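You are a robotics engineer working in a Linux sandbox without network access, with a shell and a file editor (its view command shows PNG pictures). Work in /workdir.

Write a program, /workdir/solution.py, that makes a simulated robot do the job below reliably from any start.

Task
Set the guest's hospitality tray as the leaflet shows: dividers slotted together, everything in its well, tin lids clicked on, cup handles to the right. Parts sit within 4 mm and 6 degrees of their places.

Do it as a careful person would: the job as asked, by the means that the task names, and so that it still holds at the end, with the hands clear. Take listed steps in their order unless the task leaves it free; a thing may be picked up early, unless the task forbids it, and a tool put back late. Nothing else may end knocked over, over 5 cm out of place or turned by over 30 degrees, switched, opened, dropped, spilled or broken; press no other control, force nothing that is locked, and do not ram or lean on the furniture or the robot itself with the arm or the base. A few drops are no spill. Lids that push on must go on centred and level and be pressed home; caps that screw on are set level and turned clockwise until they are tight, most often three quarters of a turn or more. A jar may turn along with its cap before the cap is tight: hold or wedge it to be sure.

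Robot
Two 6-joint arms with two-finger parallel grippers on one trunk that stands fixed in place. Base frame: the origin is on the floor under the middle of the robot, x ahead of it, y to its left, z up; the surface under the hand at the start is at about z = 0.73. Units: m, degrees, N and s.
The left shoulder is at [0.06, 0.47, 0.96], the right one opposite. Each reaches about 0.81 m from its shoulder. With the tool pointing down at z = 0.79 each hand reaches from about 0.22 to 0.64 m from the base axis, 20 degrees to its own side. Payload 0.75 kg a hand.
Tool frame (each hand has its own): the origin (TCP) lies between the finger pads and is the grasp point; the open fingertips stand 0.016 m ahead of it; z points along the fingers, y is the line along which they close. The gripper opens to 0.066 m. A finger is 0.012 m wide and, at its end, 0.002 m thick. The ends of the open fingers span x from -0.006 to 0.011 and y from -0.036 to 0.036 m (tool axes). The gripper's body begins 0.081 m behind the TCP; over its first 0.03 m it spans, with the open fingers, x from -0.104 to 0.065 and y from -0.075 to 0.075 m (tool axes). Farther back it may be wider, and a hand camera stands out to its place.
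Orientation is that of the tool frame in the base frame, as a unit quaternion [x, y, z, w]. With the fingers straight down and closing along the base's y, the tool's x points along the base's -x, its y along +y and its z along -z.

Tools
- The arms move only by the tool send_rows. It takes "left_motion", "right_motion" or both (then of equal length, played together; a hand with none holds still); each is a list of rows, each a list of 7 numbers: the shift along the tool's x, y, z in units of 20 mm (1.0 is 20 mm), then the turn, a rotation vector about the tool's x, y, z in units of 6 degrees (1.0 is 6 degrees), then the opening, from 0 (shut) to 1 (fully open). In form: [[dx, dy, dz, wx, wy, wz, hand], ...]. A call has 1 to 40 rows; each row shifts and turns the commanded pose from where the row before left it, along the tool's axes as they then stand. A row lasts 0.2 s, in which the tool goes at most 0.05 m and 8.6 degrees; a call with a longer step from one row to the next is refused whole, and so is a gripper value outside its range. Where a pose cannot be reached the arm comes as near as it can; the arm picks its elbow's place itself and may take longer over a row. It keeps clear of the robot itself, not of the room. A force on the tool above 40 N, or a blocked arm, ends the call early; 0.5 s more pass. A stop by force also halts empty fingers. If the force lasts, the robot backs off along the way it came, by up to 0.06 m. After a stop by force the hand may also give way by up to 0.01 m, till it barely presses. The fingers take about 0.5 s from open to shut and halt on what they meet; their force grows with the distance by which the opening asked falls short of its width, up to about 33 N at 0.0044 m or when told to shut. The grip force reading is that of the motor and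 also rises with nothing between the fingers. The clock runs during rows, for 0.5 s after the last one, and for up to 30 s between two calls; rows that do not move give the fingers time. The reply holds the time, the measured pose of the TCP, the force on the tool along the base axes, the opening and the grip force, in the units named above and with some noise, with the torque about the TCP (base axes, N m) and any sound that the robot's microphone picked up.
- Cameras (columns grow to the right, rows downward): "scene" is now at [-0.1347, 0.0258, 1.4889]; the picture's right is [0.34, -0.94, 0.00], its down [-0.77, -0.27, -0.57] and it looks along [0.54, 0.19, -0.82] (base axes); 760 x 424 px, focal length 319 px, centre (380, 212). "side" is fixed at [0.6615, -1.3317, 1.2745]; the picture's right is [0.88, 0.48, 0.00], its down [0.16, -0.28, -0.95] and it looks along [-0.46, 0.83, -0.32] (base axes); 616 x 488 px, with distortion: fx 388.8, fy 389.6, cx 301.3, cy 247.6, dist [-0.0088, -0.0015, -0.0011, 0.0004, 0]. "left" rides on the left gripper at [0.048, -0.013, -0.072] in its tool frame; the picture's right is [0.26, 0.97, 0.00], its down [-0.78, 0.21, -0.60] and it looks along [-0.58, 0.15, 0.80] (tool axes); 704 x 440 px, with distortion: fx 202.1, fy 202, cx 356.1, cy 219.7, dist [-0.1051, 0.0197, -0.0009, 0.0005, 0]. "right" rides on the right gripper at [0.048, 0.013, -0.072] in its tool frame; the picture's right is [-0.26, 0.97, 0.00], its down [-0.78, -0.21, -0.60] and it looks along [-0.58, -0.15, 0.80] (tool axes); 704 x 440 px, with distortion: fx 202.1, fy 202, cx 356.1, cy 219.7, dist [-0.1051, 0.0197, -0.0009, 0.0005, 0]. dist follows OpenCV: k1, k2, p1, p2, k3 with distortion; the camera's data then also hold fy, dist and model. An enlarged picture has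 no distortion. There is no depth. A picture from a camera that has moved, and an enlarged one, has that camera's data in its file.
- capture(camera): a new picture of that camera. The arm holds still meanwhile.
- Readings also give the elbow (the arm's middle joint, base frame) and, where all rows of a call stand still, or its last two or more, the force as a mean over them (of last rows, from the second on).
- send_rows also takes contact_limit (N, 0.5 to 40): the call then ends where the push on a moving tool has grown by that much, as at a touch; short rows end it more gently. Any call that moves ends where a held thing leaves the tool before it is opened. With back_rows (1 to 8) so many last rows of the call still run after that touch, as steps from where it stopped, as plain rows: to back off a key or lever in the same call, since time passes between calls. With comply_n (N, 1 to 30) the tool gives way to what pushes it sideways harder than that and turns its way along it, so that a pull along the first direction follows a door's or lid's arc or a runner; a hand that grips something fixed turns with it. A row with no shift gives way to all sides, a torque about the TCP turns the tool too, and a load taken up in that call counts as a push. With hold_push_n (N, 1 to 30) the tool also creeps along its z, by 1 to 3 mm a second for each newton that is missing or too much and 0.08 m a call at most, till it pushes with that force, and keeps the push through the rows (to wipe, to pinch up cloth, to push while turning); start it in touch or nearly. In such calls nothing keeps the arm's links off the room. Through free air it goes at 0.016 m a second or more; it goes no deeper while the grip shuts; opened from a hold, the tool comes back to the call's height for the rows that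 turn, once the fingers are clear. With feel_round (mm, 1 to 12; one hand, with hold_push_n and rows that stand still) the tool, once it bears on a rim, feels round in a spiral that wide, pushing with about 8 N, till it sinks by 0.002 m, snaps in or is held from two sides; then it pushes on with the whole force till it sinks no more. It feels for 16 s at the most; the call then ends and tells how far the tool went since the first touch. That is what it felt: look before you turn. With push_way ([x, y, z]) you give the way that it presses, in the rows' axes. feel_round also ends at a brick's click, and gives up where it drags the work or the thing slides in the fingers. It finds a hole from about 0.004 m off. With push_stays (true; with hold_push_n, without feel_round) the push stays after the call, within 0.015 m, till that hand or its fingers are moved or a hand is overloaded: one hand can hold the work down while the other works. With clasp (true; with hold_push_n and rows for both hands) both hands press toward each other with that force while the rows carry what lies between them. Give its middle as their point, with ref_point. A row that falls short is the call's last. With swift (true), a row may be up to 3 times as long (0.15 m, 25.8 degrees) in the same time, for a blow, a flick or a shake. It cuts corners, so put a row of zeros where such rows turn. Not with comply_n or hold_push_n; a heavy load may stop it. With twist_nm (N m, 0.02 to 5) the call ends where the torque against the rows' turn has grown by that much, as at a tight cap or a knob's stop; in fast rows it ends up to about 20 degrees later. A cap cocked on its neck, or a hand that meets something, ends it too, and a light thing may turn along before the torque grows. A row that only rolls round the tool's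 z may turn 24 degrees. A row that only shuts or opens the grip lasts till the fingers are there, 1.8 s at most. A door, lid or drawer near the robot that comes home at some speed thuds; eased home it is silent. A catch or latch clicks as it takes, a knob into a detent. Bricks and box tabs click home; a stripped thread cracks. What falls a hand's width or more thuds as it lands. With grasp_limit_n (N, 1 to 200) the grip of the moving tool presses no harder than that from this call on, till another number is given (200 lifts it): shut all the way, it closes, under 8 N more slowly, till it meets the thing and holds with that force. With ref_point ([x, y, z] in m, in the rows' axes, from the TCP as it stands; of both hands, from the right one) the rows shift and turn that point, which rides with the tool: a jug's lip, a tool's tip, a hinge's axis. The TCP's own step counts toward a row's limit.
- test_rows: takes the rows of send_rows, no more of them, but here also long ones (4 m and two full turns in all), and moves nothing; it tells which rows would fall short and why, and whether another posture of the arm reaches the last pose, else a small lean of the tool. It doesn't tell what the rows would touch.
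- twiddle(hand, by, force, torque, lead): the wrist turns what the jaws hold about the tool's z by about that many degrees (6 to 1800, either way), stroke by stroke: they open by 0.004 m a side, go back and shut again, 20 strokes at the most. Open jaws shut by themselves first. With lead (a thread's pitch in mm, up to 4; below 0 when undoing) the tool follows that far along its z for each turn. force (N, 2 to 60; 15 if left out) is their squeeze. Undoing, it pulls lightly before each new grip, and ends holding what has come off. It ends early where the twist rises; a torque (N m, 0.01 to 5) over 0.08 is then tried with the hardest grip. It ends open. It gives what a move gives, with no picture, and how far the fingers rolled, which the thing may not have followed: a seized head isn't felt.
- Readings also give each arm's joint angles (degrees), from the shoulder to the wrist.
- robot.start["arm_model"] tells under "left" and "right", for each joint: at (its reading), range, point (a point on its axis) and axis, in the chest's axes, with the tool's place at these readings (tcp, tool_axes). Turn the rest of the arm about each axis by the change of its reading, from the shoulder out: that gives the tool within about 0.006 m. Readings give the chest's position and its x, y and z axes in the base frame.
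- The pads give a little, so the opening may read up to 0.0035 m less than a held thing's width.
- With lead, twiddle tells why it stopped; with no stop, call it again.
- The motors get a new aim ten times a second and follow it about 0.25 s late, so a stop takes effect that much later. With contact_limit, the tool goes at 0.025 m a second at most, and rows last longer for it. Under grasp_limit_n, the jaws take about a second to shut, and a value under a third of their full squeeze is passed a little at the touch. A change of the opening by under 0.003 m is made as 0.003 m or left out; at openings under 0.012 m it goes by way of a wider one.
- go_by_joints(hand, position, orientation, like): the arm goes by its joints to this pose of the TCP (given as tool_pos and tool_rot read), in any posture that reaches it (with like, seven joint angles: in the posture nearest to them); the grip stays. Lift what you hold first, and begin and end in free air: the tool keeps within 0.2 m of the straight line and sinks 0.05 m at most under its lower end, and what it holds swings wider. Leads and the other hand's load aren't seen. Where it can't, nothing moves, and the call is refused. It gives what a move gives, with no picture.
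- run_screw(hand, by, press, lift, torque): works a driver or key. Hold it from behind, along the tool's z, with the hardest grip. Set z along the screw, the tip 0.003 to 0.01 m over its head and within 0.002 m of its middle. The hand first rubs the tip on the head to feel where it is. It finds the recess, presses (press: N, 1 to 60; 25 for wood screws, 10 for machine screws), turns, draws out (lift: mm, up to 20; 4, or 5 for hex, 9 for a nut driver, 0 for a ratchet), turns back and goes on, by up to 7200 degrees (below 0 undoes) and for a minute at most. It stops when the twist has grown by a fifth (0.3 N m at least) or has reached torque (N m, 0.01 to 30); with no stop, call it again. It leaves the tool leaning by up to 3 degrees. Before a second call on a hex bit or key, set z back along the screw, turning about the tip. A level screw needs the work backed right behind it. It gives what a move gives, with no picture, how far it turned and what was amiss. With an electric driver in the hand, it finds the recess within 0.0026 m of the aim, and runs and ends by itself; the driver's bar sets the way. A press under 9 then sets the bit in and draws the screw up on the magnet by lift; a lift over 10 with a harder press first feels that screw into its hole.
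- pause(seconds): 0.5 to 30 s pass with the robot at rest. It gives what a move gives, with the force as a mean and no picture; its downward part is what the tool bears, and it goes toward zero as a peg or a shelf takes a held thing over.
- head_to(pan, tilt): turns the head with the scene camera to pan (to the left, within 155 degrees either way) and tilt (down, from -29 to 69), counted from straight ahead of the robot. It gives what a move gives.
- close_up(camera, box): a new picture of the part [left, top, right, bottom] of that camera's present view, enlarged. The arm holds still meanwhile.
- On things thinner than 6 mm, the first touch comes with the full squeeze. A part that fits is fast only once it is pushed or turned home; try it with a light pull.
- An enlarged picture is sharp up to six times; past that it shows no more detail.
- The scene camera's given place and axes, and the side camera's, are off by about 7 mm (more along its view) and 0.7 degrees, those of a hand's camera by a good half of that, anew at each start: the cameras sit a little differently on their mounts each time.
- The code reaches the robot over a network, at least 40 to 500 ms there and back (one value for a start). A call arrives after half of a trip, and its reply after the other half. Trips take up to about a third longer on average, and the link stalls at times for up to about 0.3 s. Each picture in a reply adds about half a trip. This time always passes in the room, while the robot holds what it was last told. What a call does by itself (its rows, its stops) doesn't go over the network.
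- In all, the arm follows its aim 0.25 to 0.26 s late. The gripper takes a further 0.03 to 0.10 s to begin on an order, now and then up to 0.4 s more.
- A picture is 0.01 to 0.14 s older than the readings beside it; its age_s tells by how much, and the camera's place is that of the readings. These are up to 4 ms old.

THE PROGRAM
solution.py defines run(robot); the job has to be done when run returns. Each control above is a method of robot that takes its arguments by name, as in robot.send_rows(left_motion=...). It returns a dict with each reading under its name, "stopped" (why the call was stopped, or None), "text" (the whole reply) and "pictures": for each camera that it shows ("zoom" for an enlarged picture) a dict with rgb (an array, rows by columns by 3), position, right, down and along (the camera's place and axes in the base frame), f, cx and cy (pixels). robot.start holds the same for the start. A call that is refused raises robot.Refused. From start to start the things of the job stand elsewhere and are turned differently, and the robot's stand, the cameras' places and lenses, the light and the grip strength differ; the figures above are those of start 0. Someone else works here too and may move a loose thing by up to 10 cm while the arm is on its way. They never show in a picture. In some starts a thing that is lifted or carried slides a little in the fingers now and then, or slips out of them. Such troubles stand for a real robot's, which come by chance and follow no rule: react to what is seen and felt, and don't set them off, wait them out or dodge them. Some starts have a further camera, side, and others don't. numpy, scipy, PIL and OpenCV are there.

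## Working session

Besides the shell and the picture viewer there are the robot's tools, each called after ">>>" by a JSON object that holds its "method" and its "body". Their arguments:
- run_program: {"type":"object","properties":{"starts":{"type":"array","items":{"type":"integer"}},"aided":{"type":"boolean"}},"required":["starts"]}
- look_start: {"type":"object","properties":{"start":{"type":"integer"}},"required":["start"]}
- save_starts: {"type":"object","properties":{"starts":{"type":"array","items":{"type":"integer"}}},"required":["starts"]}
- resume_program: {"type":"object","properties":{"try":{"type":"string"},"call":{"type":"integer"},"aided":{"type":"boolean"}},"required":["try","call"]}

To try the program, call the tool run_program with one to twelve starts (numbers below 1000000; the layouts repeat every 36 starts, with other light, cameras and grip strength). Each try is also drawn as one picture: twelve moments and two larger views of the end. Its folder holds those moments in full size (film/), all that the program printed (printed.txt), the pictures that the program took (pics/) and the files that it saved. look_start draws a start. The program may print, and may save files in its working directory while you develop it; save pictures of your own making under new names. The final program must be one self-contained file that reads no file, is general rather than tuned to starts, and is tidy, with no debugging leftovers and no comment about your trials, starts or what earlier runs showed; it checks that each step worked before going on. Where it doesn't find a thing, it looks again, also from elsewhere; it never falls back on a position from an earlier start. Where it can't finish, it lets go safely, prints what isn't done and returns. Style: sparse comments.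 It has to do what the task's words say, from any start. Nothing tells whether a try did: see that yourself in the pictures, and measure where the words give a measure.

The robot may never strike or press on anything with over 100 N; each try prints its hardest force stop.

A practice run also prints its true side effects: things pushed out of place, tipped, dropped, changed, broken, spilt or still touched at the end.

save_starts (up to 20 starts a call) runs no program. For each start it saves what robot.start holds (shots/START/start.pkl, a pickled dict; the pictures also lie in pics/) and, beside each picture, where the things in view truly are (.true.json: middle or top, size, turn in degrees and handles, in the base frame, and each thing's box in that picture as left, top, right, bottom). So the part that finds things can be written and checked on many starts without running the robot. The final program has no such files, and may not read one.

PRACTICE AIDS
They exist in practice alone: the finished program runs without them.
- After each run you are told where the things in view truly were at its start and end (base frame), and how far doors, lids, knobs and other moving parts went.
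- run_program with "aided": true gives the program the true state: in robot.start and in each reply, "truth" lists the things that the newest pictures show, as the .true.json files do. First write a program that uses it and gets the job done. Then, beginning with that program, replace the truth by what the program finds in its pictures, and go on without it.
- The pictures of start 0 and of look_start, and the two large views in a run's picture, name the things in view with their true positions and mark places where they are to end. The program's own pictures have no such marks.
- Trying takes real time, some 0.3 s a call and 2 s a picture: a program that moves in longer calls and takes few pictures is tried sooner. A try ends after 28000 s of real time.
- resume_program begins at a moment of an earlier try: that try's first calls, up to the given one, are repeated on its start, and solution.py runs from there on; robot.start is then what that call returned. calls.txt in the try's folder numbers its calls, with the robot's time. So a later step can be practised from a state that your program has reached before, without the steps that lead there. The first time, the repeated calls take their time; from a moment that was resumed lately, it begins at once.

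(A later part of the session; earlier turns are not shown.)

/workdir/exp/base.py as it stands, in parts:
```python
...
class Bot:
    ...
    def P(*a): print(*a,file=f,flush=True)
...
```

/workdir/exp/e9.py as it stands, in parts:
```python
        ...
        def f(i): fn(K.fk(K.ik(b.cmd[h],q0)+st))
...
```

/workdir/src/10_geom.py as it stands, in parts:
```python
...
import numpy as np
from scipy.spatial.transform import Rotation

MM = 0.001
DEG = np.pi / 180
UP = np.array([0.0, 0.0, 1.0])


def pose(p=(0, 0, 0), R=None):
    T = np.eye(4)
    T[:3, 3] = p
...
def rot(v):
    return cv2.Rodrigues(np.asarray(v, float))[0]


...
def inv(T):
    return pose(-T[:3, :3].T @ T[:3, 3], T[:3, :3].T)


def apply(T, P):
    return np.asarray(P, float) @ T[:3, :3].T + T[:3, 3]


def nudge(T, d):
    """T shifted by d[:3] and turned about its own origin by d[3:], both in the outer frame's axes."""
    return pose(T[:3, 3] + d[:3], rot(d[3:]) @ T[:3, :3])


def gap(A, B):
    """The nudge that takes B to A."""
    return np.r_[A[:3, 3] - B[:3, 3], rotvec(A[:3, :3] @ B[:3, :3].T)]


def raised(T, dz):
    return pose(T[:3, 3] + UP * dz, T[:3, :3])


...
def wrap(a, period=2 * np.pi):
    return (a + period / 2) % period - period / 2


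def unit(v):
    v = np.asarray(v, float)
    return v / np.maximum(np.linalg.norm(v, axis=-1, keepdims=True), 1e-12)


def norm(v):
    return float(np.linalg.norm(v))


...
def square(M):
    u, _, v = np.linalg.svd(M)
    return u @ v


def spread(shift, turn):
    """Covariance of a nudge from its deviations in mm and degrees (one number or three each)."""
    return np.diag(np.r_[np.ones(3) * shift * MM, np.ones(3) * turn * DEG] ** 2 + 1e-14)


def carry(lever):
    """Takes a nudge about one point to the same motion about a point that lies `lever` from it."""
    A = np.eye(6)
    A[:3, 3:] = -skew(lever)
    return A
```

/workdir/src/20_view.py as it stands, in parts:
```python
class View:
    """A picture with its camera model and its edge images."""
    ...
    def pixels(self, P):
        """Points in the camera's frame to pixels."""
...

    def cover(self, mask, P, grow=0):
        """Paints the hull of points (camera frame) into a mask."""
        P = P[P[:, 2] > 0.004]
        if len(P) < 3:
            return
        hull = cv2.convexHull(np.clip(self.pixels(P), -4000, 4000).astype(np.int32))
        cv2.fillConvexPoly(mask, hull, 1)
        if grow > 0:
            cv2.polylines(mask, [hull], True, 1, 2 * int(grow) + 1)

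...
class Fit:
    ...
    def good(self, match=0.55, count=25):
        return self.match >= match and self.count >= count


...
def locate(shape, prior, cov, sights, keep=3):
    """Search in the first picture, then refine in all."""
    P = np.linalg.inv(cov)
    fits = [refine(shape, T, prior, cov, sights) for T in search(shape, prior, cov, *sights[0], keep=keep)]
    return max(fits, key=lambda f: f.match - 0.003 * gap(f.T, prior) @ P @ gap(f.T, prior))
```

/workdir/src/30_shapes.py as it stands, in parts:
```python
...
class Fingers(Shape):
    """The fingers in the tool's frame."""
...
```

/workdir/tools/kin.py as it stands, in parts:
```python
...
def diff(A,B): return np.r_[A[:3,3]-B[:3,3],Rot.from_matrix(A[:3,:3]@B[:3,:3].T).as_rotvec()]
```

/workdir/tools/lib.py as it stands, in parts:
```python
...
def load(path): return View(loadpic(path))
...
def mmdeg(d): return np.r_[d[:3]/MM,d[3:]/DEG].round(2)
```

View /workdir/view/a.png

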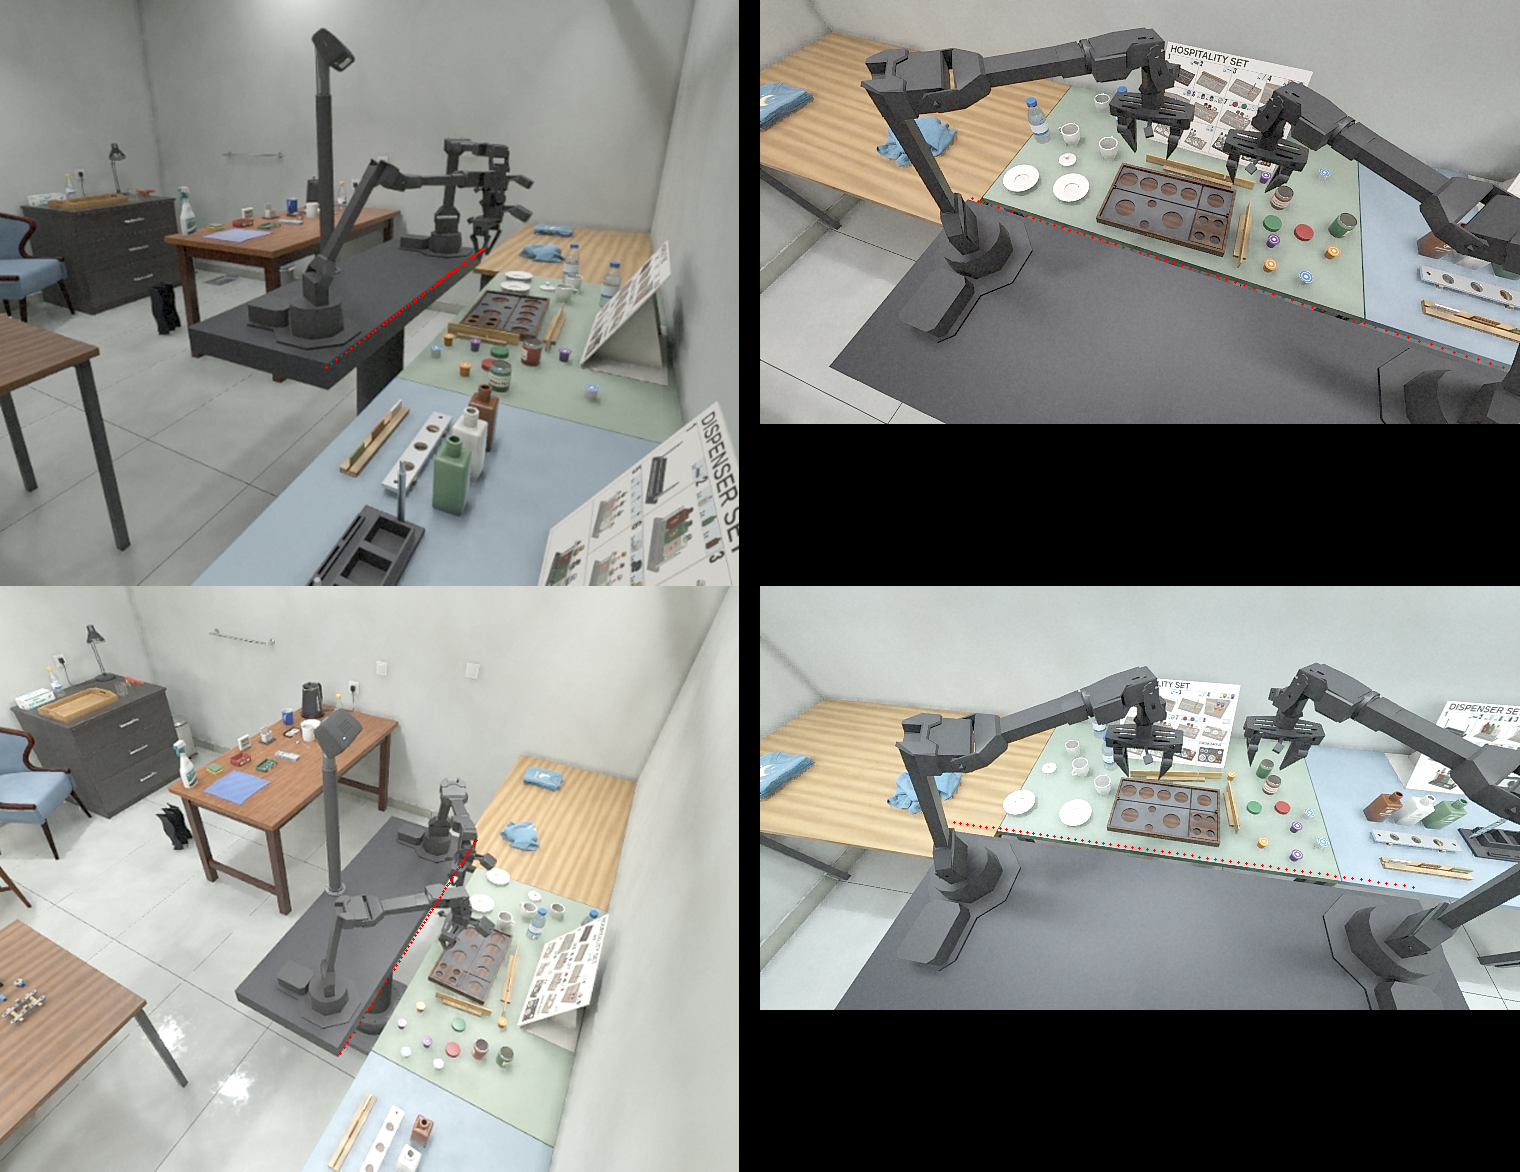

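```bash
cd /workdir && cat > src/40_arm.py <<'EOF'


class Trouble(Exception):
    """A step did not work; the state of the job has to be looked at again."""


def turn_z(a):
    c, s, o = np.cos(a), np.sin(a), np.zeros_like(a)
    return np.moveaxis(np.array([[c, -s, o], [s, c, o], [o, o, o + 1]]), (0, 1), (-2, -1))


def turn_y(a):
    c, s, o = np.cos(a), np.sin(a), np.zeros_like(a)
    return np.moveaxis(np.array([[c, o, s], [o, o + 1, o], [-s, o, c]]), (0, 1), (-2, -1))


def hand_down(yaw, lean=0.0):
    """The tool pointing down, leaning by so much towards the side away from its camera, which is the side of yaw."""
    return rot((0, 0, yaw)) @ rot((0, np.pi - lean, 0))


class Chain:
    """Kinematics in plain angles: waist, shoulder from upright, elbow from straight, and the wrist's roll, pitch, roll."""

    USED = [0, 1, 3, 4, 5, 6]

    def __init__(self, model, chest):
        at, limits = (np.radians(model[k])[self.USED] for k in ("at", "range"))
        points, axes = np.array(model["point"])[self.USED] + chest, unit(np.array(model["axis"])[self.USED])
        T = pose(np.add(model["tcp"], chest), square(np.array(model["tool_axes"]).T))

        def off_axis(p, i):
            return norm(np.cross(p - points[i], axes[i]))

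        self.base = np.r_[points[0, :2], points[1, 2]]
        self.upper, self.hand = off_axis(self.base, 2), off_axis(T[:3, 3], 4)
        self.fore = off_axis(T[:3, 3] - self.hand * T[:3, 2], 2)
        self.reach, self.roll = self.upper + self.fore, 0.0
        q = self.solve(T)
        self.sign = np.sign((self.forward(q)[1][3:].T * axes).sum(1))
        self.zero = at - self.sign * q
        self.low, self.high = np.sort((limits - self.zero[:, None]) * self.sign[:, None]).T
        self.roll = (self.low[5] + self.high[5]) / 2

    def forward(self, q):
        """The tool's pose and its Jacobian."""
        R, p, origins, axes = np.eye(3), self.base, [], []
        for a, k, length in zip(q, (2, 1, 1, 2, 1, 2), (0, self.upper, self.fore, 0, self.hand, 0)):
            origins.append(p)
            axes.append(R[:, k])
            R = R @ rot(np.eye(3)[k] * a)
            p = p + R[:, 2] * length
        return pose(p, R), np.vstack([np.cross(axes, p - np.array(origins)).T, np.array(axes).T])

    def solve(self, T):
        """Joint angles for one pose or many; the elbow comes out straight where the pose is too far."""
        w = T[..., :3, 3] - self.hand * T[..., :3, 2] - self.base
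        far = np.linalg.norm(w, axis=-1)
        waist = np.arctan2(w[..., 1], w[..., 0])
        elbow = np.arccos(np.clip((far ** 2 - self.upper ** 2 - self.fore ** 2) / (2 * self.upper * self.fore), -1, 1))
        shoulder = np.arccos(w[..., 2] / far) - np.arctan2(self.fore * np.sin(elbow), self.upper + self.fore * np.cos(elbow))
        R = np.swapaxes(turn_z(waist) @ turn_y(shoulder + elbow), -1, -2) @ T[..., :3, :3]
        roll = self.roll + wrap(np.arctan2(R[..., 2, 1], -R[..., 2, 0]) - self.roll)
        return np.stack([waist, shoulder, elbow, np.arctan2(R[..., 1, 2], R[..., 0, 2]), np.arccos(np.clip(R[..., 2, 2], -1, 1)), roll], -1)

    def room(self, q):
        """How far, in radians, the angles keep from their limits, a straight elbow and a straight wrist."""
        to_limits = np.minimum(q - self.low, self.high - q).min(-1) - 4 * DEG
        return np.minimum.reduce([to_limits, q[..., 2] - 14 * DEG, q[..., 4] - 14 * DEG, 100 * DEG - np.abs(q[..., 3])])

    def levers(self, q):
        """Gravity's lever about each joint."""
        fore = self.fore * np.sin(q[..., 1] + q[..., 2])
        hand = self.hand / 2 * np.sin(q[..., 1] + q[..., 2] + q[..., 4])
        return np.stack([0 * fore, self.upper * np.sin(q[..., 1]) + fore + hand, fore + hand, 0 * fore, hand, 0 * fore], -1)


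class Arm:
    """One arm. It learns from its camera where its hand truly is, and makes up for the friction of its joints."""

    # Unknowns: joint offsets, sag, the world's shift, the hand's shift on the wrist, and an error that holds only nearby.
    OFFSET, SAG, WORLD, WRIST, NEARBY = (slice(6 * i, 6 * i + 6) for i in range(5))
    NEARBY_COV = spread(0.35, 0.1)
    STIFFNESS = np.array([90.0, 200.0, 200.0, 25.0, 70.0, 8.0])
    SCATTER = np.array([0.1, 0.14, 0.2, 0.1, 0.15, 0.15]) * DEG

    def __init__(self, link, name):
        self.link, self.name = link, name
        start = link.robot.start
        self.chain = Chain(start["arm_model"][name], np.array(start["chest position"]))
        self.x = np.zeros(30)
        self.P = block_diag(np.diag((np.array([1.2, 0.7, 0.7, 2.8, 2.0, 2.8]) * DEG) ** 2), np.eye(6) * (1.5 * DEG) ** 2,
                            spread(7, np.array([0.15, 0.15, 0.8])), spread(0.4, 0.4), self.NEARBY_COV)
        self.q = self.angles(start)
        self.aim = self.chain.forward(self.q)[0]
        self.opening, self.trim = 1.0, np.zeros((2, 6))
        self.held, self.hold, self.hold_cov = None, None, None
        self.told_mount = inv(self.aim) @ View(start["pictures"][name]).told if name in start["pictures"] else None
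        self.mount = None

    @property
    def width(self):
        return self.link.state[self.name + "_gripper_width"]

    @property
    def force(self):
        return np.array(self.link.state[self.name + "_wrist_force"])

    @property
    def pose(self):
        return self.truly(self.q)

    def angles(self, state):
        q = (np.radians(state[self.name + "_joint angles"])[Chain.USED] - self.chain.zero) * self.chain.sign
        read = pose(state[self.name + "_tool_pos"], Rotation.from_quat(state[self.name + "_tool_rot"]).as_matrix())
        T, J = self.chain.forward(q)
        w = np.array([20000, 20000, 20000, 1700, 1700, 1700])
        return q + np.linalg.lstsq(np.vstack([J * w[:, None], 2000 * np.eye(6)]), np.r_[gap(read, T) * w, np.zeros(6)], rcond=None)[0]

    def moved_to(self, q):
        keep = np.exp(-norm((q - self.q) * (0.5, 0.5, 0.4, 0.2, 0.2, 0.05)) / 0.08)
        self.x[self.NEARBY] *= keep
        self.P[self.NEARBY] *= keep
        self.P[:, self.NEARBY] *= keep
        self.P[self.NEARBY, self.NEARBY] += (1 - keep ** 2) * self.NEARBY_COV
        self.q = q

    def frames(self):
        world = pose(MIDDLE) @ nudge(np.eye(4), self.x[self.WORLD]) @ pose(-MIDDLE)
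        return world, nudge(np.eye(4), self.x[self.WRIST])

    def truly(self, q):
        world, wrist = self.frames()
        q = q + self.x[self.OFFSET] + self.x[self.SAG] * self.chain.levers(q)
        return nudge(world @ self.chain.forward(q)[0] @ wrist, self.x[self.NEARBY])

    def joints(self, T):
        """The readings at which the hand is truly at T (one pose or many)."""
        world, wrist = self.frames()
        T = np.array(T, float)
        T[..., :3, 3] -= self.x[self.NEARBY][:3]
        T[..., :3, :3] = rot(-self.x[self.NEARBY][3:]) @ T[..., :3, :3]
        q = self.chain.solve(inv(world) @ T @ inv(wrist)) - self.x[self.OFFSET]
        return q - self.x[self.SAG] * self.chain.levers(q - self.x[self.SAG] * self.chain.levers(q))

    def room(self, T):
        q = self.joints(T)
        return np.minimum(self.chain.room(q), q[..., 2] + self.x[2] - 14 * DEG)

    def sensitivity(self):
        """How the hand's pose changes with the unknowns."""
        T, J = self.chain.forward(self.q + self.x[self.OFFSET])
        return np.hstack([J, J * self.chain.levers(self.q), carry(T[:3, 3] - MIDDLE), block_diag(T[:3, :3], T[:3, :3]), np.eye(6)])

    def learn(self, H, S, fit, seen):
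        """Takes in that a thing, expected with covariance S, was seen shifted by `seen`."""
        K = self.P @ H.T @ np.linalg.inv(S)
        self.x = self.x + K @ seen
        self.P = self.P - K @ (S - fit.cov) @ K.T

    def play(self, q):
        """How far the aim has to lead each joint when it turns one way and the other."""
        lever = self.chain.levers(q)[1]
        return np.array([[-0.14, -0.5 - 4.0 * lever, -0.8, -0.12, -0.25, -0.14], [0.14, -0.25, 0.05, 0.14, 0.15, 0.16]]) * DEG + self.trim

    def lead(self, q, way):
        back, ahead = self.play(q)
        return q + (ahead + back) / 2 + (ahead - back) / 2 * way

    def send(self, aims, **options):
        """Moves the commanded pose through these joint angles, one row each where the step allows it."""
        rows, at = [], self.aim
        for q in aims:
            T = self.chain.forward(q)[0]
            d = gap(T, at)
            n = int(max(norm(d[:3]) / 0.045, norm(d[3:]) / (8 * DEG))) + 1
            for _ in range(n):
                rows.append([*(at[:3, :3].T @ d[:3] / n / 0.02), *(at[:3, :3].T @ d[3:] / n / (6 * DEG)), self.opening])
                at = nudge(at, d / n)
        for i in range(0, len(rows), 40):
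            reply = self.link.call("send_rows", **{self.name + "_motion": np.array(rows[i:i + 40]).tolist()}, **options)
            if reply["stopped"]:
                self.aim, self.adrift = self.chain.forward(self.q)[0], True
                raise Trouble(f"the {self.name} arm was stopped: {reply['stopped']}")
        self.aim = at
        return reply

    def take_bearings(self):
        """In free air: makes the commanded pose known exactly."""
        T = self.chain.forward(self.lead(self.q, 0))[0]
        try:
            self.link.call("go_by_joints", hand=self.name, position=T[:3, 3].tolist(), orientation=Rotation.from_matrix(T[:3, :3]).as_quat().tolist())
            self.aim, self.adrift = T, False
            self.trim[:] = 0
        except self.link.robot.Refused:
            pass

    def run(self, path, learn=True, **options):
        """Takes the joints through a path, one row for each of its points."""
        steps = np.diff(np.vstack([self.q, path]), axis=0)
        ways = np.tanh(steps / (0.04 * DEG))
        aims = [self.lead(q, way) for q, way in zip(path, ways)]
        reply = self.send(aims, **options)
        if learn:
            miss = np.clip(path[-1] - self.q, -0.6 * DEG, 0.6 * DEG) * (np.abs(ways[-1]) > 0.7)
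            ahead = ways[-1] > 0
            self.trim = np.clip(0.95 * self.trim + miss * np.array([np.where(ahead, 0.15, 0.4), np.where(ahead, 0.4, 0.15)]), -1.5 * DEG, 1.5 * DEG)
        return reply

    def follow(self, poses, **options):
        return self.run(self.joints(np.array(poses)), **options)

    def straight(self, T, step=0.015, **options):
        start = self.pose
        d = gap(T, start)
        n = int(max(norm(d[:3]) / step, norm(d[3:]) / (5 * DEG))) + 1
        return self.follow([nudge(start, d * k / n) for k in range(1, n + 1)], **options)

    def correction(self, T, point, allowed):
        """The joints' step towards T. It uses only joints that do more good than their own scatter does harm.

        The miss is measured at `point`, a frame in the tool, against what is allowed there (mm and degrees)."""
        now = self.pose
        at = now @ point
        W = block_diag(at[:3, :3].T, at[:3, :3].T) / (np.array(allowed) * np.repeat([MM, DEG], 3))[:, None]
        miss = W @ gap(T @ point, at)
        J = W @ carry(at[:3, 3] - now[:3, 3]) @ self.chain.forward(self.q + self.x[self.OFFSET])[1]
        harm = ((J * self.SCATTER) ** 2).sum(0)
        best, step = miss @ miss, np.zeros(6)
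        for subset in range(1, 64):
            use = (subset >> np.arange(6) & 1).astype(bool)
            d = np.linalg.solve(J[:, use].T @ J[:, use] + np.eye(use.sum()) * 10, J[:, use].T @ miss)
            cost = norm(miss - J[:, use] @ d) ** 2 + 0.7 * harm[use].sum()
            if cost < best:
                best, step = cost, np.zeros(6)
                step[use] = d
        return step, norm(miss)

    def settle(self, T, point=np.eye(4), allowed=(0.6, 0.6, 1.0, 1.0, 1.0, 1.0), tries=5):
        for _ in range(tries):
            step, miss = self.correction(T, point, allowed)
            if miss < 1.3 or not step.any():
                break
            self.run([self.q + step])

    def grip(self, width, force=None, wait=2):
        """Sets the fingers while the arm rests."""
        self.opening = float(np.clip(width / SPAN, 0, 1))
        self.send([self.lead(self.q, 0)] * (1 + wait), **({"grasp_limit_n": force} if force else {}))

    def picture(self):
        """A picture of the hand's camera, with the fingers marked as blind; the arm's angles are brought up to date."""
        view = View(self.link.call("capture", camera=self.name)["pictures"][self.name])
        if self.told_mount is None:
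            self.told_mount = inv(self.chain.forward(self.q)[0]) @ view.told
        self.moved_to(self.chain.solve(view.told @ inv(self.told_mount)))
        if self.mount is None:
            fit = locate(Fingers(self.width), np.eye(4), spread(np.array([3.5, 3.5, 5]), 0.35), [(view, self.told_mount, None)], keep=5)
            if not fit.good(0.75):
                raise Trouble(f"the {self.name} camera does not show its fingers")
            self.mount = inv(fit.T) @ self.told_mount
        return self.blinded(view)

    def enlarged(self, view, points):
        """A close-up of points given in the tool's frame."""
        uv = view.pixels(apply(inv(self.mount), points))
        zoom = View(self.link.call("close_up", camera=self.name, box=view.box(uv))["pictures"]["zoom"])
        return self.blinded(zoom)

    def blinded(self, view):
        view.T = self.pose @ self.mount
        for hull in Fingers(self.width).hulls:
            view.cover(view.blind, apply(inv(self.mount), hull), view.f[0] / 50)
        return view


class Link:
    """The way to the robot; it keeps the newest readings."""

    def __init__(self, robot):
        self.robot, self.state, self.arms = robot, robot.start, []
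        self.arms = [Arm(self, name) for name in ("left", "right")]

    def call(self, name, **arguments):
        reply = getattr(self.robot, name)(**arguments)
        if "left_tool_pos" in reply:
            self.state = reply
            for arm in self.arms:
                arm.moved_to(arm.angles(reply))
        return reply
EOF
python - <<'EOF'
import re
p='/workdir/src/10_geom.py'; s=open(p).read()
s=s.replace("from scipy.spatial","from scipy.linalg import block_diag\nfrom scipy.spatial")
s=s.replace("UP = np.array([0.0, 0.0, 1.0])\n","UP = np.array([0.0, 0.0, 1.0])\nTABLE = 0.73\nMIDDLE = np.array([0.45, 0.0, TABLE])\nSPAN = 0.066\n")
open(p,'w').write(s)
p='/workdir/src/20_view.py'; s=open(p).read()
s=s.replace('''    def cover(self''','''    def box(self, uv, most=4.0):
        """The part of the picture to enlarge in order to see these pixels."""
        lo, hi = (np.clip(v, 0, (self.w, self.h)) for v in (uv.min(0) - 8, uv.max(0) + 8))
        size = np.array([self.w, self.h])
        half = size / 2 * np.clip(((hi - lo) / size).max(), 1 / most, 1)
        middle = np.clip((lo + hi) / 2, half, size - half)
        return [int(v) for v in (*(middle - half), *(middle + half))]

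    def cover(self''')
open(p,'w').write(s)
EOF
cat > exp/t1.py <<'EOF'
import sys,time; sys.path.insert(0,'tools')
from lib import *
class R: pass
for s in(0,5):
    r=R(); r.start=pickle.load(open(f'shots/{s}/start.pkl','rb')); L=Link(r)
    for a in L.arms:
        c=a.chain; print(c.base,c.upper,c.fore,c.hand,c.sign,np.degrees(c.zero),np.degrees(c.low),np.degrees(c.high),np.degrees(a.q))
        print(a.aim[:3,3],r.start[a.name+'_tool_pos'],a.told_mount[:3,3])
        a.x=np.random.default_rng(0).multivariate_normal(np.zeros(30),a.P); print(np.degrees(a.joints(a.pose)-a.q))
t=time.time(); print(a.correction(raised(a.pose,-0.003),np.eye(4),(.6,.6,1,1,1,1))[0]/DEG,time.time()-t)
print(r.start['pictures']['left']['position'],r.start['pictures']['left']['right'])
L=pickle.load(open('runs/006_start2/log.pkl','rb')); r=R(); r.start=dict(L[0][1],pictures={}); K=Link(r); e=[];M=[]
for n,c in L[1:]:
    for a in K.arms:
        q=a.angles(c['state']); e.append(a.chain.forward(q)[0][:3,3]-c['state'][a.name+'_tool_pos'])
        if a.name in c['pics'] and a.name=='left': M.append(mmdeg(gap(inv(a.chain.forward(q)[0])@View(dict(c['pics'][a.name],rgb=np.zeros((2,2,3)))).told,np.eye(4))))
print(np.abs(e).max(0),np.std(M,0),np.mean(M,0))
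EOF
python exp/t1.py
```

```text
[0.0601 0.4699 0.96  ] 0.30587858699224874 0.2998885658899122 0.19971714522012463 [-1.  1.  1. -1.  1. -1.] [ -0.0053 -11.2321  11.2353   0.0345   0.0345  -0.0547] [-175.0053  -92.7679   -9.2353 -174.9655 -105.0345 -175.0547] [174.9947  81.2321 166.7647 175.0345 125.9655 174.9453] [-50.4097  20.0411  71.5324  -0.0409  89.1923 -50.3775]
[0.3161 0.1601 1.0394] [0.3161, 0.1601, 1.0394] [ 0.0479 -0.0127 -0.0717]
[-0. -0. -0.  0. -0. -0.]
[ 0.0601 -0.4701  0.96  ] 0.30588167451310005 0.2999431936911358 0.19972083013628972 [1. 1. 1. 1. 1. 1.] [ -0.0146 -11.2225  11.2282   0.0357   0.0216  -0.0596] [-174.9854  -92.7775   -9.2282 -175.0357 -105.0216 -174.9404] [175.0146  81.2225 166.7718 174.9643 125.9784 175.0596] [55.2069 43.414  47.7508 -0.0246 89.663  55.1795]
[ 0.3496 -0.0536  0.9764] [0.3496, -0.0536, 0.9764] [ 0.0483  0.0118 -0.0726]
[ 0. -0. -0. -0. -0.  0.]
[0.0599 0.47   0.9602] 0.30589056812418003 0.29996046559255124 0.19971851463460494 [-1.  1.  1. -1.  1. -1.] [ -0.0039 -11.231   11.2209   0.0321   0.041   -0.0528] [-175.0039  -92.769    -9.2209 -174.9679 -105.041  -175.0528] [174.9961  81.231  166.7791 175.0321 125.959  174.9472] [-52.9255  32.9585  55.9774   0.0475  91.804  -52.8348]
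[0.3396 0.1001 1.0227] [0.3396, 0.1001, 1.0227] [ 0.0483 -0.0131 -0.0719]
[-0. -0. -0. -0. -0.  0.]
[ 0.0599 -0.47    0.9602] 0.305850061301118 0.30003173337424954 0.19981850758356887 [1. 1. 1. 1. 1. 1.] [ -0.0021 -11.2215  11.2216   0.0379   0.0254  -0.0575] [-174.9979  -92.7785   -9.2216 -175.0379 -105.0254 -174.9425] [175.0021  81.2215 166.7784 174.9621 125.9746 175.0575] [51.7711 27.2421 62.9701 -0.0392 90.5443 51.715 ]
[ 0.3307 -0.1265  1.0312] [0.3307, -0.1265, 1.0312] [ 0.0494  0.0128 -0.0724]
[ 0. -0. -0. -0. -0.  0.]
[0.     0.3801 0.     0.     0.1355 0.    ] 0.0015597343444824219
[0.2918 0.0863 1.0948] [-0.2553  0.9668  0.0127]
[0.0001 0.0001 0.0001] [0.6019 0.3746 0.1192 0.0478 0.0428 0.032 ] [ 48.3989 -12.2974 -71.4447 -31.1937 -23.9711  72.4358]
```

```bash
cd /workdir && cat > exp/t2.py <<'EOF'
import sys,time; sys.path.insert(0,'tools')
from lib import *
class R: pass
for s in(2,9,13):
  L=pickle.load(open(f'runs/006_start{s}/log.pkl','rb')); r=R(); r.start=dict(L[0][1],pictures={}); K=Link(r)
  for a in K.arms:
    A=[];y=[]
    for n,c in L[1:]:
        if a.name in c['pics']:
            T=a.chain.forward(a.angles(c['state']))[0]; A.append(np.hstack([T[:3,:3],np.eye(3)[:,:2]])); y.append(np.array(c['pics'][a.name]['position'])-T[:3,3])
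    A=np.vstack(A);y=np.concatenate(y); x=np.linalg.lstsq(A,y,rcond=None)[0]; print(s,a.name,(x*1000).round(2),((y-A@x).reshape(-1,3)*1000).std(0).round(2))
EOF
python exp/t2.py
```

```text
2 left [ 48.33 -12.72 -71.43  -0.18   0.78] [0.14 0.17 0.11]
2 right [ 48.38  12.79 -72.73   1.25  -0.35] [0.13 0.16 0.14]
9 left [ 48.34 -12.77 -71.74   0.4   -0.49] [0.13 0.17 0.22]
9 right [ 48.38  12.77 -72.7   -0.86  -0.03] [0.1  0.13 0.17]
13 left [ 48.34 -12.8  -71.58   0.73   0.19] [0.11 0.22 0.08]
13 right [ 48.25  12.79 -72.75  -0.41  -1.01] [0.12 0.13 0.15]
```

```bash
cd /workdir; ls; wc -l src/* tools/*; cat src/10_geom.py src/20_view.py
```

```text
exp
pics
runs
shots
solution.py
src
start0
tools
view
   95 src/10_geom.py
  220 src/20_view.py
  183 src/30_shapes.py
  290 src/40_arm.py
   28 tools/cam.py
   35 tools/kin.py
   26 tools/lib.py
   17 tools/mont.py
   15 tools/plot.py
   11 tools/truth.py
  920 total
import cv2
import numpy as np
from scipy.linalg import block_diag
from scipy.spatial.transform import Rotation

MM = 0.001
DEG = np.pi / 180
UP = np.array([0.0, 0.0, 1.0])
TABLE = 0.73
MIDDLE = np.array([0.45, 0.0, TABLE])
SPAN = 0.066


def pose(p=(0, 0, 0), R=None):
    T = np.eye(4)
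    T[:3, 3] = p
    if R is not None:
        T[:3, :3] = R
    return T


def rot(v):
    return cv2.Rodrigues(np.asarray(v, float))[0]


def rotvec(R):
    return Rotation.from_matrix(R).as_rotvec()


def flat(x, y, z, yaw=0.0):
    return pose((x, y, z), rot((0, 0, yaw)))


def inv(T):
    return pose(-T[:3, :3].T @ T[:3, 3], T[:3, :3].T)


def apply(T, P):
    return np.asarray(P, float) @ T[:3, :3].T + T[:3, 3]


def nudge(T, d):
    """T shifted by d[:3] and turned about its own origin by d[3:], both in the outer frame's axes."""
    return pose(T[:3, 3] + d[:3], rot(d[3:]) @ T[:3, :3])


def gap(A, B):
    """The nudge that takes B to A."""
    return np.r_[A[:3, 3] - B[:3, 3], rotvec(A[:3, :3] @ B[:3, :3].T)]


def raised(T, dz):
    return pose(T[:3, 3] + UP * dz, T[:3, :3])


def yaw_of(T):
    return np.arctan2(T[1, 0], T[0, 0])


def tilt_of(T):
    return np.arccos(np.clip(abs(T[2, 2]), 0, 1))


def wrap(a, period=2 * np.pi):
    return (a + period / 2) % period - period / 2


def unit(v):
    v = np.asarray(v, float)
    return v / np.maximum(np.linalg.norm(v, axis=-1, keepdims=True), 1e-12)


def norm(v):
    return float(np.linalg.norm(v))


def skew(v):
    return np.array([[0, -v[2], v[1]], [v[2], 0, -v[0]], [-v[1], v[0], 0.0]])


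def square(M):
    u, _, v = np.linalg.svd(M)
    return u @ v


def spread(shift, turn):
    """Covariance of a nudge from its deviations in mm and degrees (one number or three each)."""
    return np.diag(np.r_[np.ones(3) * shift * MM, np.ones(3) * turn * DEG] ** 2 + 1e-14)


def carry(lever):
    """Takes a nudge about one point to the same motion about a point that lies `lever` from it."""
    A = np.eye(6)
    A[:3, 3:] = -skew(lever)
    return A


class View:
    """A picture with its camera model and its edge images."""

    def __init__(self, pic):
        self.rgb = np.ascontiguousarray(pic["rgb"])
        self.h, self.w = self.rgb.shape[:2]
        self.f = np.array([pic["f"], pic.get("fy", pic["f"])], float)
        self.c = np.array([pic["cx"], pic["cy"]], float) - 0.5
        self.dist = np.array(pic["dist"], float) if pic.get("dist") is not None else None
        self.told = pose(pic["position"], square(np.array([pic["right"], pic["down"], pic["along"]], float).T))
        self.T = self.told
        self.blind = np.zeros((self.h, self.w), np.uint8)
        self.grad = None
        self.maps = {}

    def pixels(self, P):
        """Points in the camera's frame to pixels."""
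        z = np.maximum(P[..., 2:], 1e-3)
        xy = P[..., :2] / z
        if self.dist is not None:
            k1, k2, p1, p2, k3 = self.dist
            xy = xy * np.minimum(1, 3.2 / np.maximum(np.linalg.norm(xy, axis=-1, keepdims=True), 1e-9))
            x, y = xy[..., 0], xy[..., 1]
            r = x * x + y * y
            g = 1 + r * (k1 + r * (k2 + r * k3))
            xy = np.stack([x * g + 2 * p1 * x * y + p2 * (r + 2 * x * x), y * g + p1 * (r + 2 * y * y) + 2 * p2 * x * y], -1)
        return xy * self.f + self.c

    def project(self, P):
        return self.pixels(apply(inv(self.T), P))

    def rays(self, uv):
        """Pixels to directions in the camera's frame."""
        want = (np.asarray(uv, float) - self.c) / self.f
        d = np.concatenate([want, np.ones(want.shape[:-1] + (1,))], -1)
        if self.dist is not None:
            for _ in range(25):
                d[..., :2] += 0.9 * (want - (self.pixels(d) - self.c) / self.f)
        return d

    def on_plane(self, uv, z):
        d = self.rays(uv) @ self.T[:3, :3].T
        return self.T[:3, 3] + d * ((z - self.T[2, 3]) / np.minimum(d[..., 2:], -1e-6))

    def inside(self, uv, margin=2):
        return (uv[..., 0] >= margin) & (uv[..., 0] < self.w - 1 - margin) & (uv[..., 1] >= margin) & (uv[..., 1] < self.h - 1 - margin)

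    def clear(self, uv, mask=None, margin=3):
        """Which pixels are in the picture and not hidden."""
        ok = self.inside(uv, margin)
        u, v = np.where(ok[..., None], np.rint(uv), 0).astype(int).reshape(-1, 2).T
        return ok & ((self.blind if mask is None else mask)[v, u] == 0).reshape(ok.shape)

    def box(self, uv, most=4.0):
        """The part of the picture to enlarge in order to see these pixels."""
        lo, hi = (np.clip(v, 0, (self.w, self.h)) for v in (uv.min(0) - 8, uv.max(0) + 8))
        size = np.array([self.w, self.h])
        half = size / 2 * np.clip(((hi - lo) / size).max(), 1 / most, 1)
        middle = np.clip((lo + hi) / 2, half, size - half)
        return [int(v) for v in (*(middle - half), *(middle + half))]

    def cover(self, mask, P, grow=0):
        """Paints the hull of points (camera frame) into a mask."""
        P = P[P[:, 2] > 0.004]
        if len(P) < 3:
            return
        hull = cv2.convexHull(np.clip(self.pixels(P), -4000, 4000).astype(np.int32))
        cv2.fillConvexPoly(mask, hull, 1)
        if grow > 0:
            cv2.polylines(mask, [hull], True, 1, 2 * int(grow) + 1)

    def gradients(self):
        if self.grad is None:
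            x = np.sqrt(self.rgb.astype(np.float32) + 6) * 16
            mix = np.array([[0.33, 0.4, 0.27], [0.9, -0.9, 0], [0.4, 0.4, -0.8]], np.float32)
            x = cv2.GaussianBlur(cv2.transform(x, mix), (0, 0), 0.8)
            self.grad = [cv2.Scharr(x, cv2.CV_32F, 1, 0, scale=1 / 32), cv2.Scharr(x, cv2.CV_32F, 0, 1, scale=1 / 32)]
            self.noise = max(0.35, float(np.median(np.linalg.norm(self.grad[0][::3, ::3], axis=-1))))
        return self.grad

    def edge_maps(self, blur):
        """How much of an edge there is near each pixel, for eight directions."""
        if 0 not in self.maps:
            gx, gy = self.gradients()
            xx, xy, yy = (cv2.GaussianBlur((a * b).sum(-1), (0, 0), 0.8) for a, b in ((gx, gx), (gx, gy), (gy, gy)))
            maps = []
            for a in np.arange(8) * np.pi / 8:
                c, s = np.float32(np.cos(a)), np.float32(np.sin(a))
                along = np.sqrt(np.maximum(c * c * xx + 2 * c * s * xy + s * s * yy, 0))
                across = np.sqrt(np.maximum(s * s * xx - 2 * c * s * xy + c * c * yy, 0))
                e = np.maximum(along - 1.7 * across - 0.5 * self.noise, 0)
                maps.append(e / (e + 2.0 * self.noise + 1.0))
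            self.maps[0] = maps
        if blur not in self.maps:
            k = np.ones((2 * int(blur * 0.6) + 1,) * 2, np.uint8)
            self.maps[blur] = np.array([cv2.GaussianBlur(cv2.dilate(m, k), (0, 0), blur * 0.7) for m in self.maps[0]])
        return self.maps[blur]

    def edges(self, uv, n, reach):
        """Offset along n from each pixel to the edge that best matches it, and that edge's weight."""
        gx, gy = self.gradients()
        s = np.arange(-reach - 0.5, reach + 0.6, 0.5)
        t = np.stack([-n[:, 1], n[:, 0]], -1)
        nx, ny = n[:, 0, None, None], n[:, 1, None, None]
        ax = ay = 0
        for k in (-1.3, 0, 1.3):
            at = (uv[:, None] + k * t[:, None] + s[None, :, None] * n[:, None]).astype(np.float32)
            ax = ax + cv2.remap(gx, at, None, cv2.INTER_CUBIC, borderMode=cv2.BORDER_REPLICATE) / 3
            ay = ay + cv2.remap(gy, at, None, cv2.INTER_CUBIC, borderMode=cv2.BORDER_REPLICATE) / 3
        e = np.linalg.norm(ax * nx + ay * ny, axis=-1)
        across = np.linalg.norm(ay * nx - ax * ny, axis=-1)[:, 1:-1]
        lo, mid, hi = e[:, :-2], e[:, 1:-1], e[:, 2:]
        peak = (mid >= lo) & (mid > hi) & (mid > 1.5 * self.noise) & (across < 0.55 * mid + 0.3 * self.noise)
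        strength = mid / (mid + 3 * self.noise + 2)
        score = peak * strength ** 2 * np.exp(-(s[1:-1] / (0.8 * reach)) ** 2)
        i, j = np.arange(len(uv)), score.argmax(1)
        curve = np.minimum(lo[i, j] - 2 * mid[i, j] + hi[i, j], -1e-6)
        offset = s[j + 1] + np.clip(0.25 * (lo[i, j] - hi[i, j]) / curve, -0.3, 0.3)
        return offset, (score[i, j] > 0) * strength[i, j]


class Fit:
    """Where a shape is, in a frame of the caller's choice, with its covariance and how well it matched."""

    def __init__(self, T, cov, info, match, count, rms):
        self.T, self.cov, self.info, self.match, self.count, self.rms = T, cov, info, match, count, rms

    def good(self, match=0.55, count=25):
        return self.match >= match and self.count >= count


def sample(shape, T, view, C, mask, step):
    """The visible edge points of a shape at T for a camera at C: pixels, normals, and their change with a nudge."""
    to_cam = inv(C) @ T
    P, t = shape.outline(inv(to_cam)[:3, 3], step)
    Pc = apply(to_cam, P)
    uv = view.pixels(Pc)
    ok = view.clear(uv, mask) & (Pc[:, 2] > 0.01)
    P, t, Pc, uv = P[ok], t[ok] @ to_cam[:3, :3].T, Pc[ok], uv[ok]
    D = np.stack([view.pixels(Pc + 1e-5 * C[k, :3]) - uv for k in range(3)], -1) / 1e-5
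    d = unit(view.pixels(Pc + 1e-5 * t) - uv)
    J = np.concatenate([D, np.cross((P @ T[:3, :3].T)[:, None], D)], -1)
    return uv, np.stack([-d[:, 1], d[:, 0]], -1), J


def step_for(shape, T, view, C, pixels):
    return max(0.4 * MM, pixels * max(norm(T[:3, 3] - C[:3, 3]), 0.07) / view.f[0], shape.size / 150)


def search(shape, T, cov, view, C, mask, keep=3):
    """Coarse search for the poses within cov that lie on most edges."""
    rng = np.random.default_rng(1)
    uv, n, J = sample(shape, T, view, C, mask, step_for(shape, T, view, C, 4))
    if len(uv) < 10:
        return [T]
    pick = rng.permutation(len(uv))[:220]
    uv, n, J = uv[pick], n[pick], J[pick]
    way = np.rint(np.arctan2(n[:, 1], n[:, 0]) / (np.pi / 8)).astype(int) % 8
    L = np.linalg.cholesky(cov)
    B = (J @ L).reshape(-1, 6)
    size, axes = np.linalg.eigh(B.T @ B / len(uv))
    size = np.sqrt(np.maximum(size, 1e-9))
    L, B = L @ axes, (B @ axes).astype(np.float32)

    def score(x, blur):
        p = uv.astype(np.float32) + (x.astype(np.float32) @ B.T).reshape(len(x), -1, 2) + 0.5
        u, v = np.clip(p[..., 0], 0, view.w - 1).astype(np.int32), np.clip(p[..., 1], 0, view.h - 1).astype(np.int32)
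        return view.edge_maps(blur)[way, v, u].mean(1) - 0.006 * (x * x).sum(1)

    x = rng.normal(size=(3000, 6)) * np.where(size > 0.4 * size.max(), 1.4, 0.7)
    seeds = None
    for blur in [b for b in (8, 4, 2) if b < size.max() * 0.7] + [1]:
        for _ in range(2):
            order = np.argsort(-score(x, blur))
            seeds = x[order[:1]]
            for i in order[1:400]:
                if len(seeds) < 12 and np.linalg.norm((seeds - x[i]) * size, axis=1).min() > 1.5 * blur:
                    seeds = np.vstack([seeds, x[i]])
            x = np.repeat(seeds, 1500 // len(seeds), 0)
            x = np.vstack([seeds, x + rng.normal(size=x.shape) * np.minimum(0.6 * blur / size, 0.6) * rng.random((len(x), 1))])
    far = [s for i, s in enumerate(seeds) if all(norm((s - o) * size) > 3 for o in seeds[:i])]
    return [nudge(T, L @ s) for s in far[:keep]]


def refine(shape, T, prior, cov, sights, reaches=(5, 3, 2, 2)):
    """Pulls a shape's edges onto those of one or more pictures; sights are (view, camera pose, mask)."""
    P = np.linalg.inv(cov)
    for reach in reaches:
        A, r, w = [], [], []
        for view, C, mask in sights:
            uv, n, J = sample(shape, T, view, C, mask, step_for(shape, T, view, C, 3))
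            if len(uv):
                offset, weight = view.edges(uv, n, reach)
                A.append(np.einsum("ni,nij->nj", n, J))
                r.append(offset)
                w.append(weight)
        if not A:
            return Fit(prior, cov, np.zeros((6, 6)), 0.0, 0, 9.0)
        A, r, w = np.vstack(A), np.concatenate(r), np.concatenate(w)
        # Neighbouring edge points share their errors, so many of them count for less than their number.
        worth = 1 / (0.25 * (2 + len(r) / 40))
        d, off = np.zeros(6), gap(T, prior)
        for scale in (0.6, 0.4, 0.3, 0.25, 0.25):
            k = w / (1 + ((r - A @ d) / (scale * reach)) ** 2) ** 2 * worth
            info = A.T @ (A * k[:, None])
            d = np.linalg.solve(info + P, A.T @ (k * r) - P @ off)
        T = nudge(T, d)
    left = np.abs(r - A @ d)
    hit = (w > 0) & (left < 1.0)
    rms = float(np.sqrt(np.mean(left[hit] ** 2))) if hit.any() else 9.0
    return Fit(T, np.linalg.inv(info + P), info, float(hit.mean()), int(hit.sum()), rms)


def locate(shape, prior, cov, sights, keep=3):
    """Search in the first picture, then refine in all."""
    P = np.linalg.inv(cov)
    fits = [refine(shape, T, prior, cov, sights) for T in search(shape, prior, cov, *sights[0], keep=keep)]
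    return max(fits, key=lambda f: f.match - 0.003 * gap(f.T, prior) @ P @ gap(f.T, prior))
```

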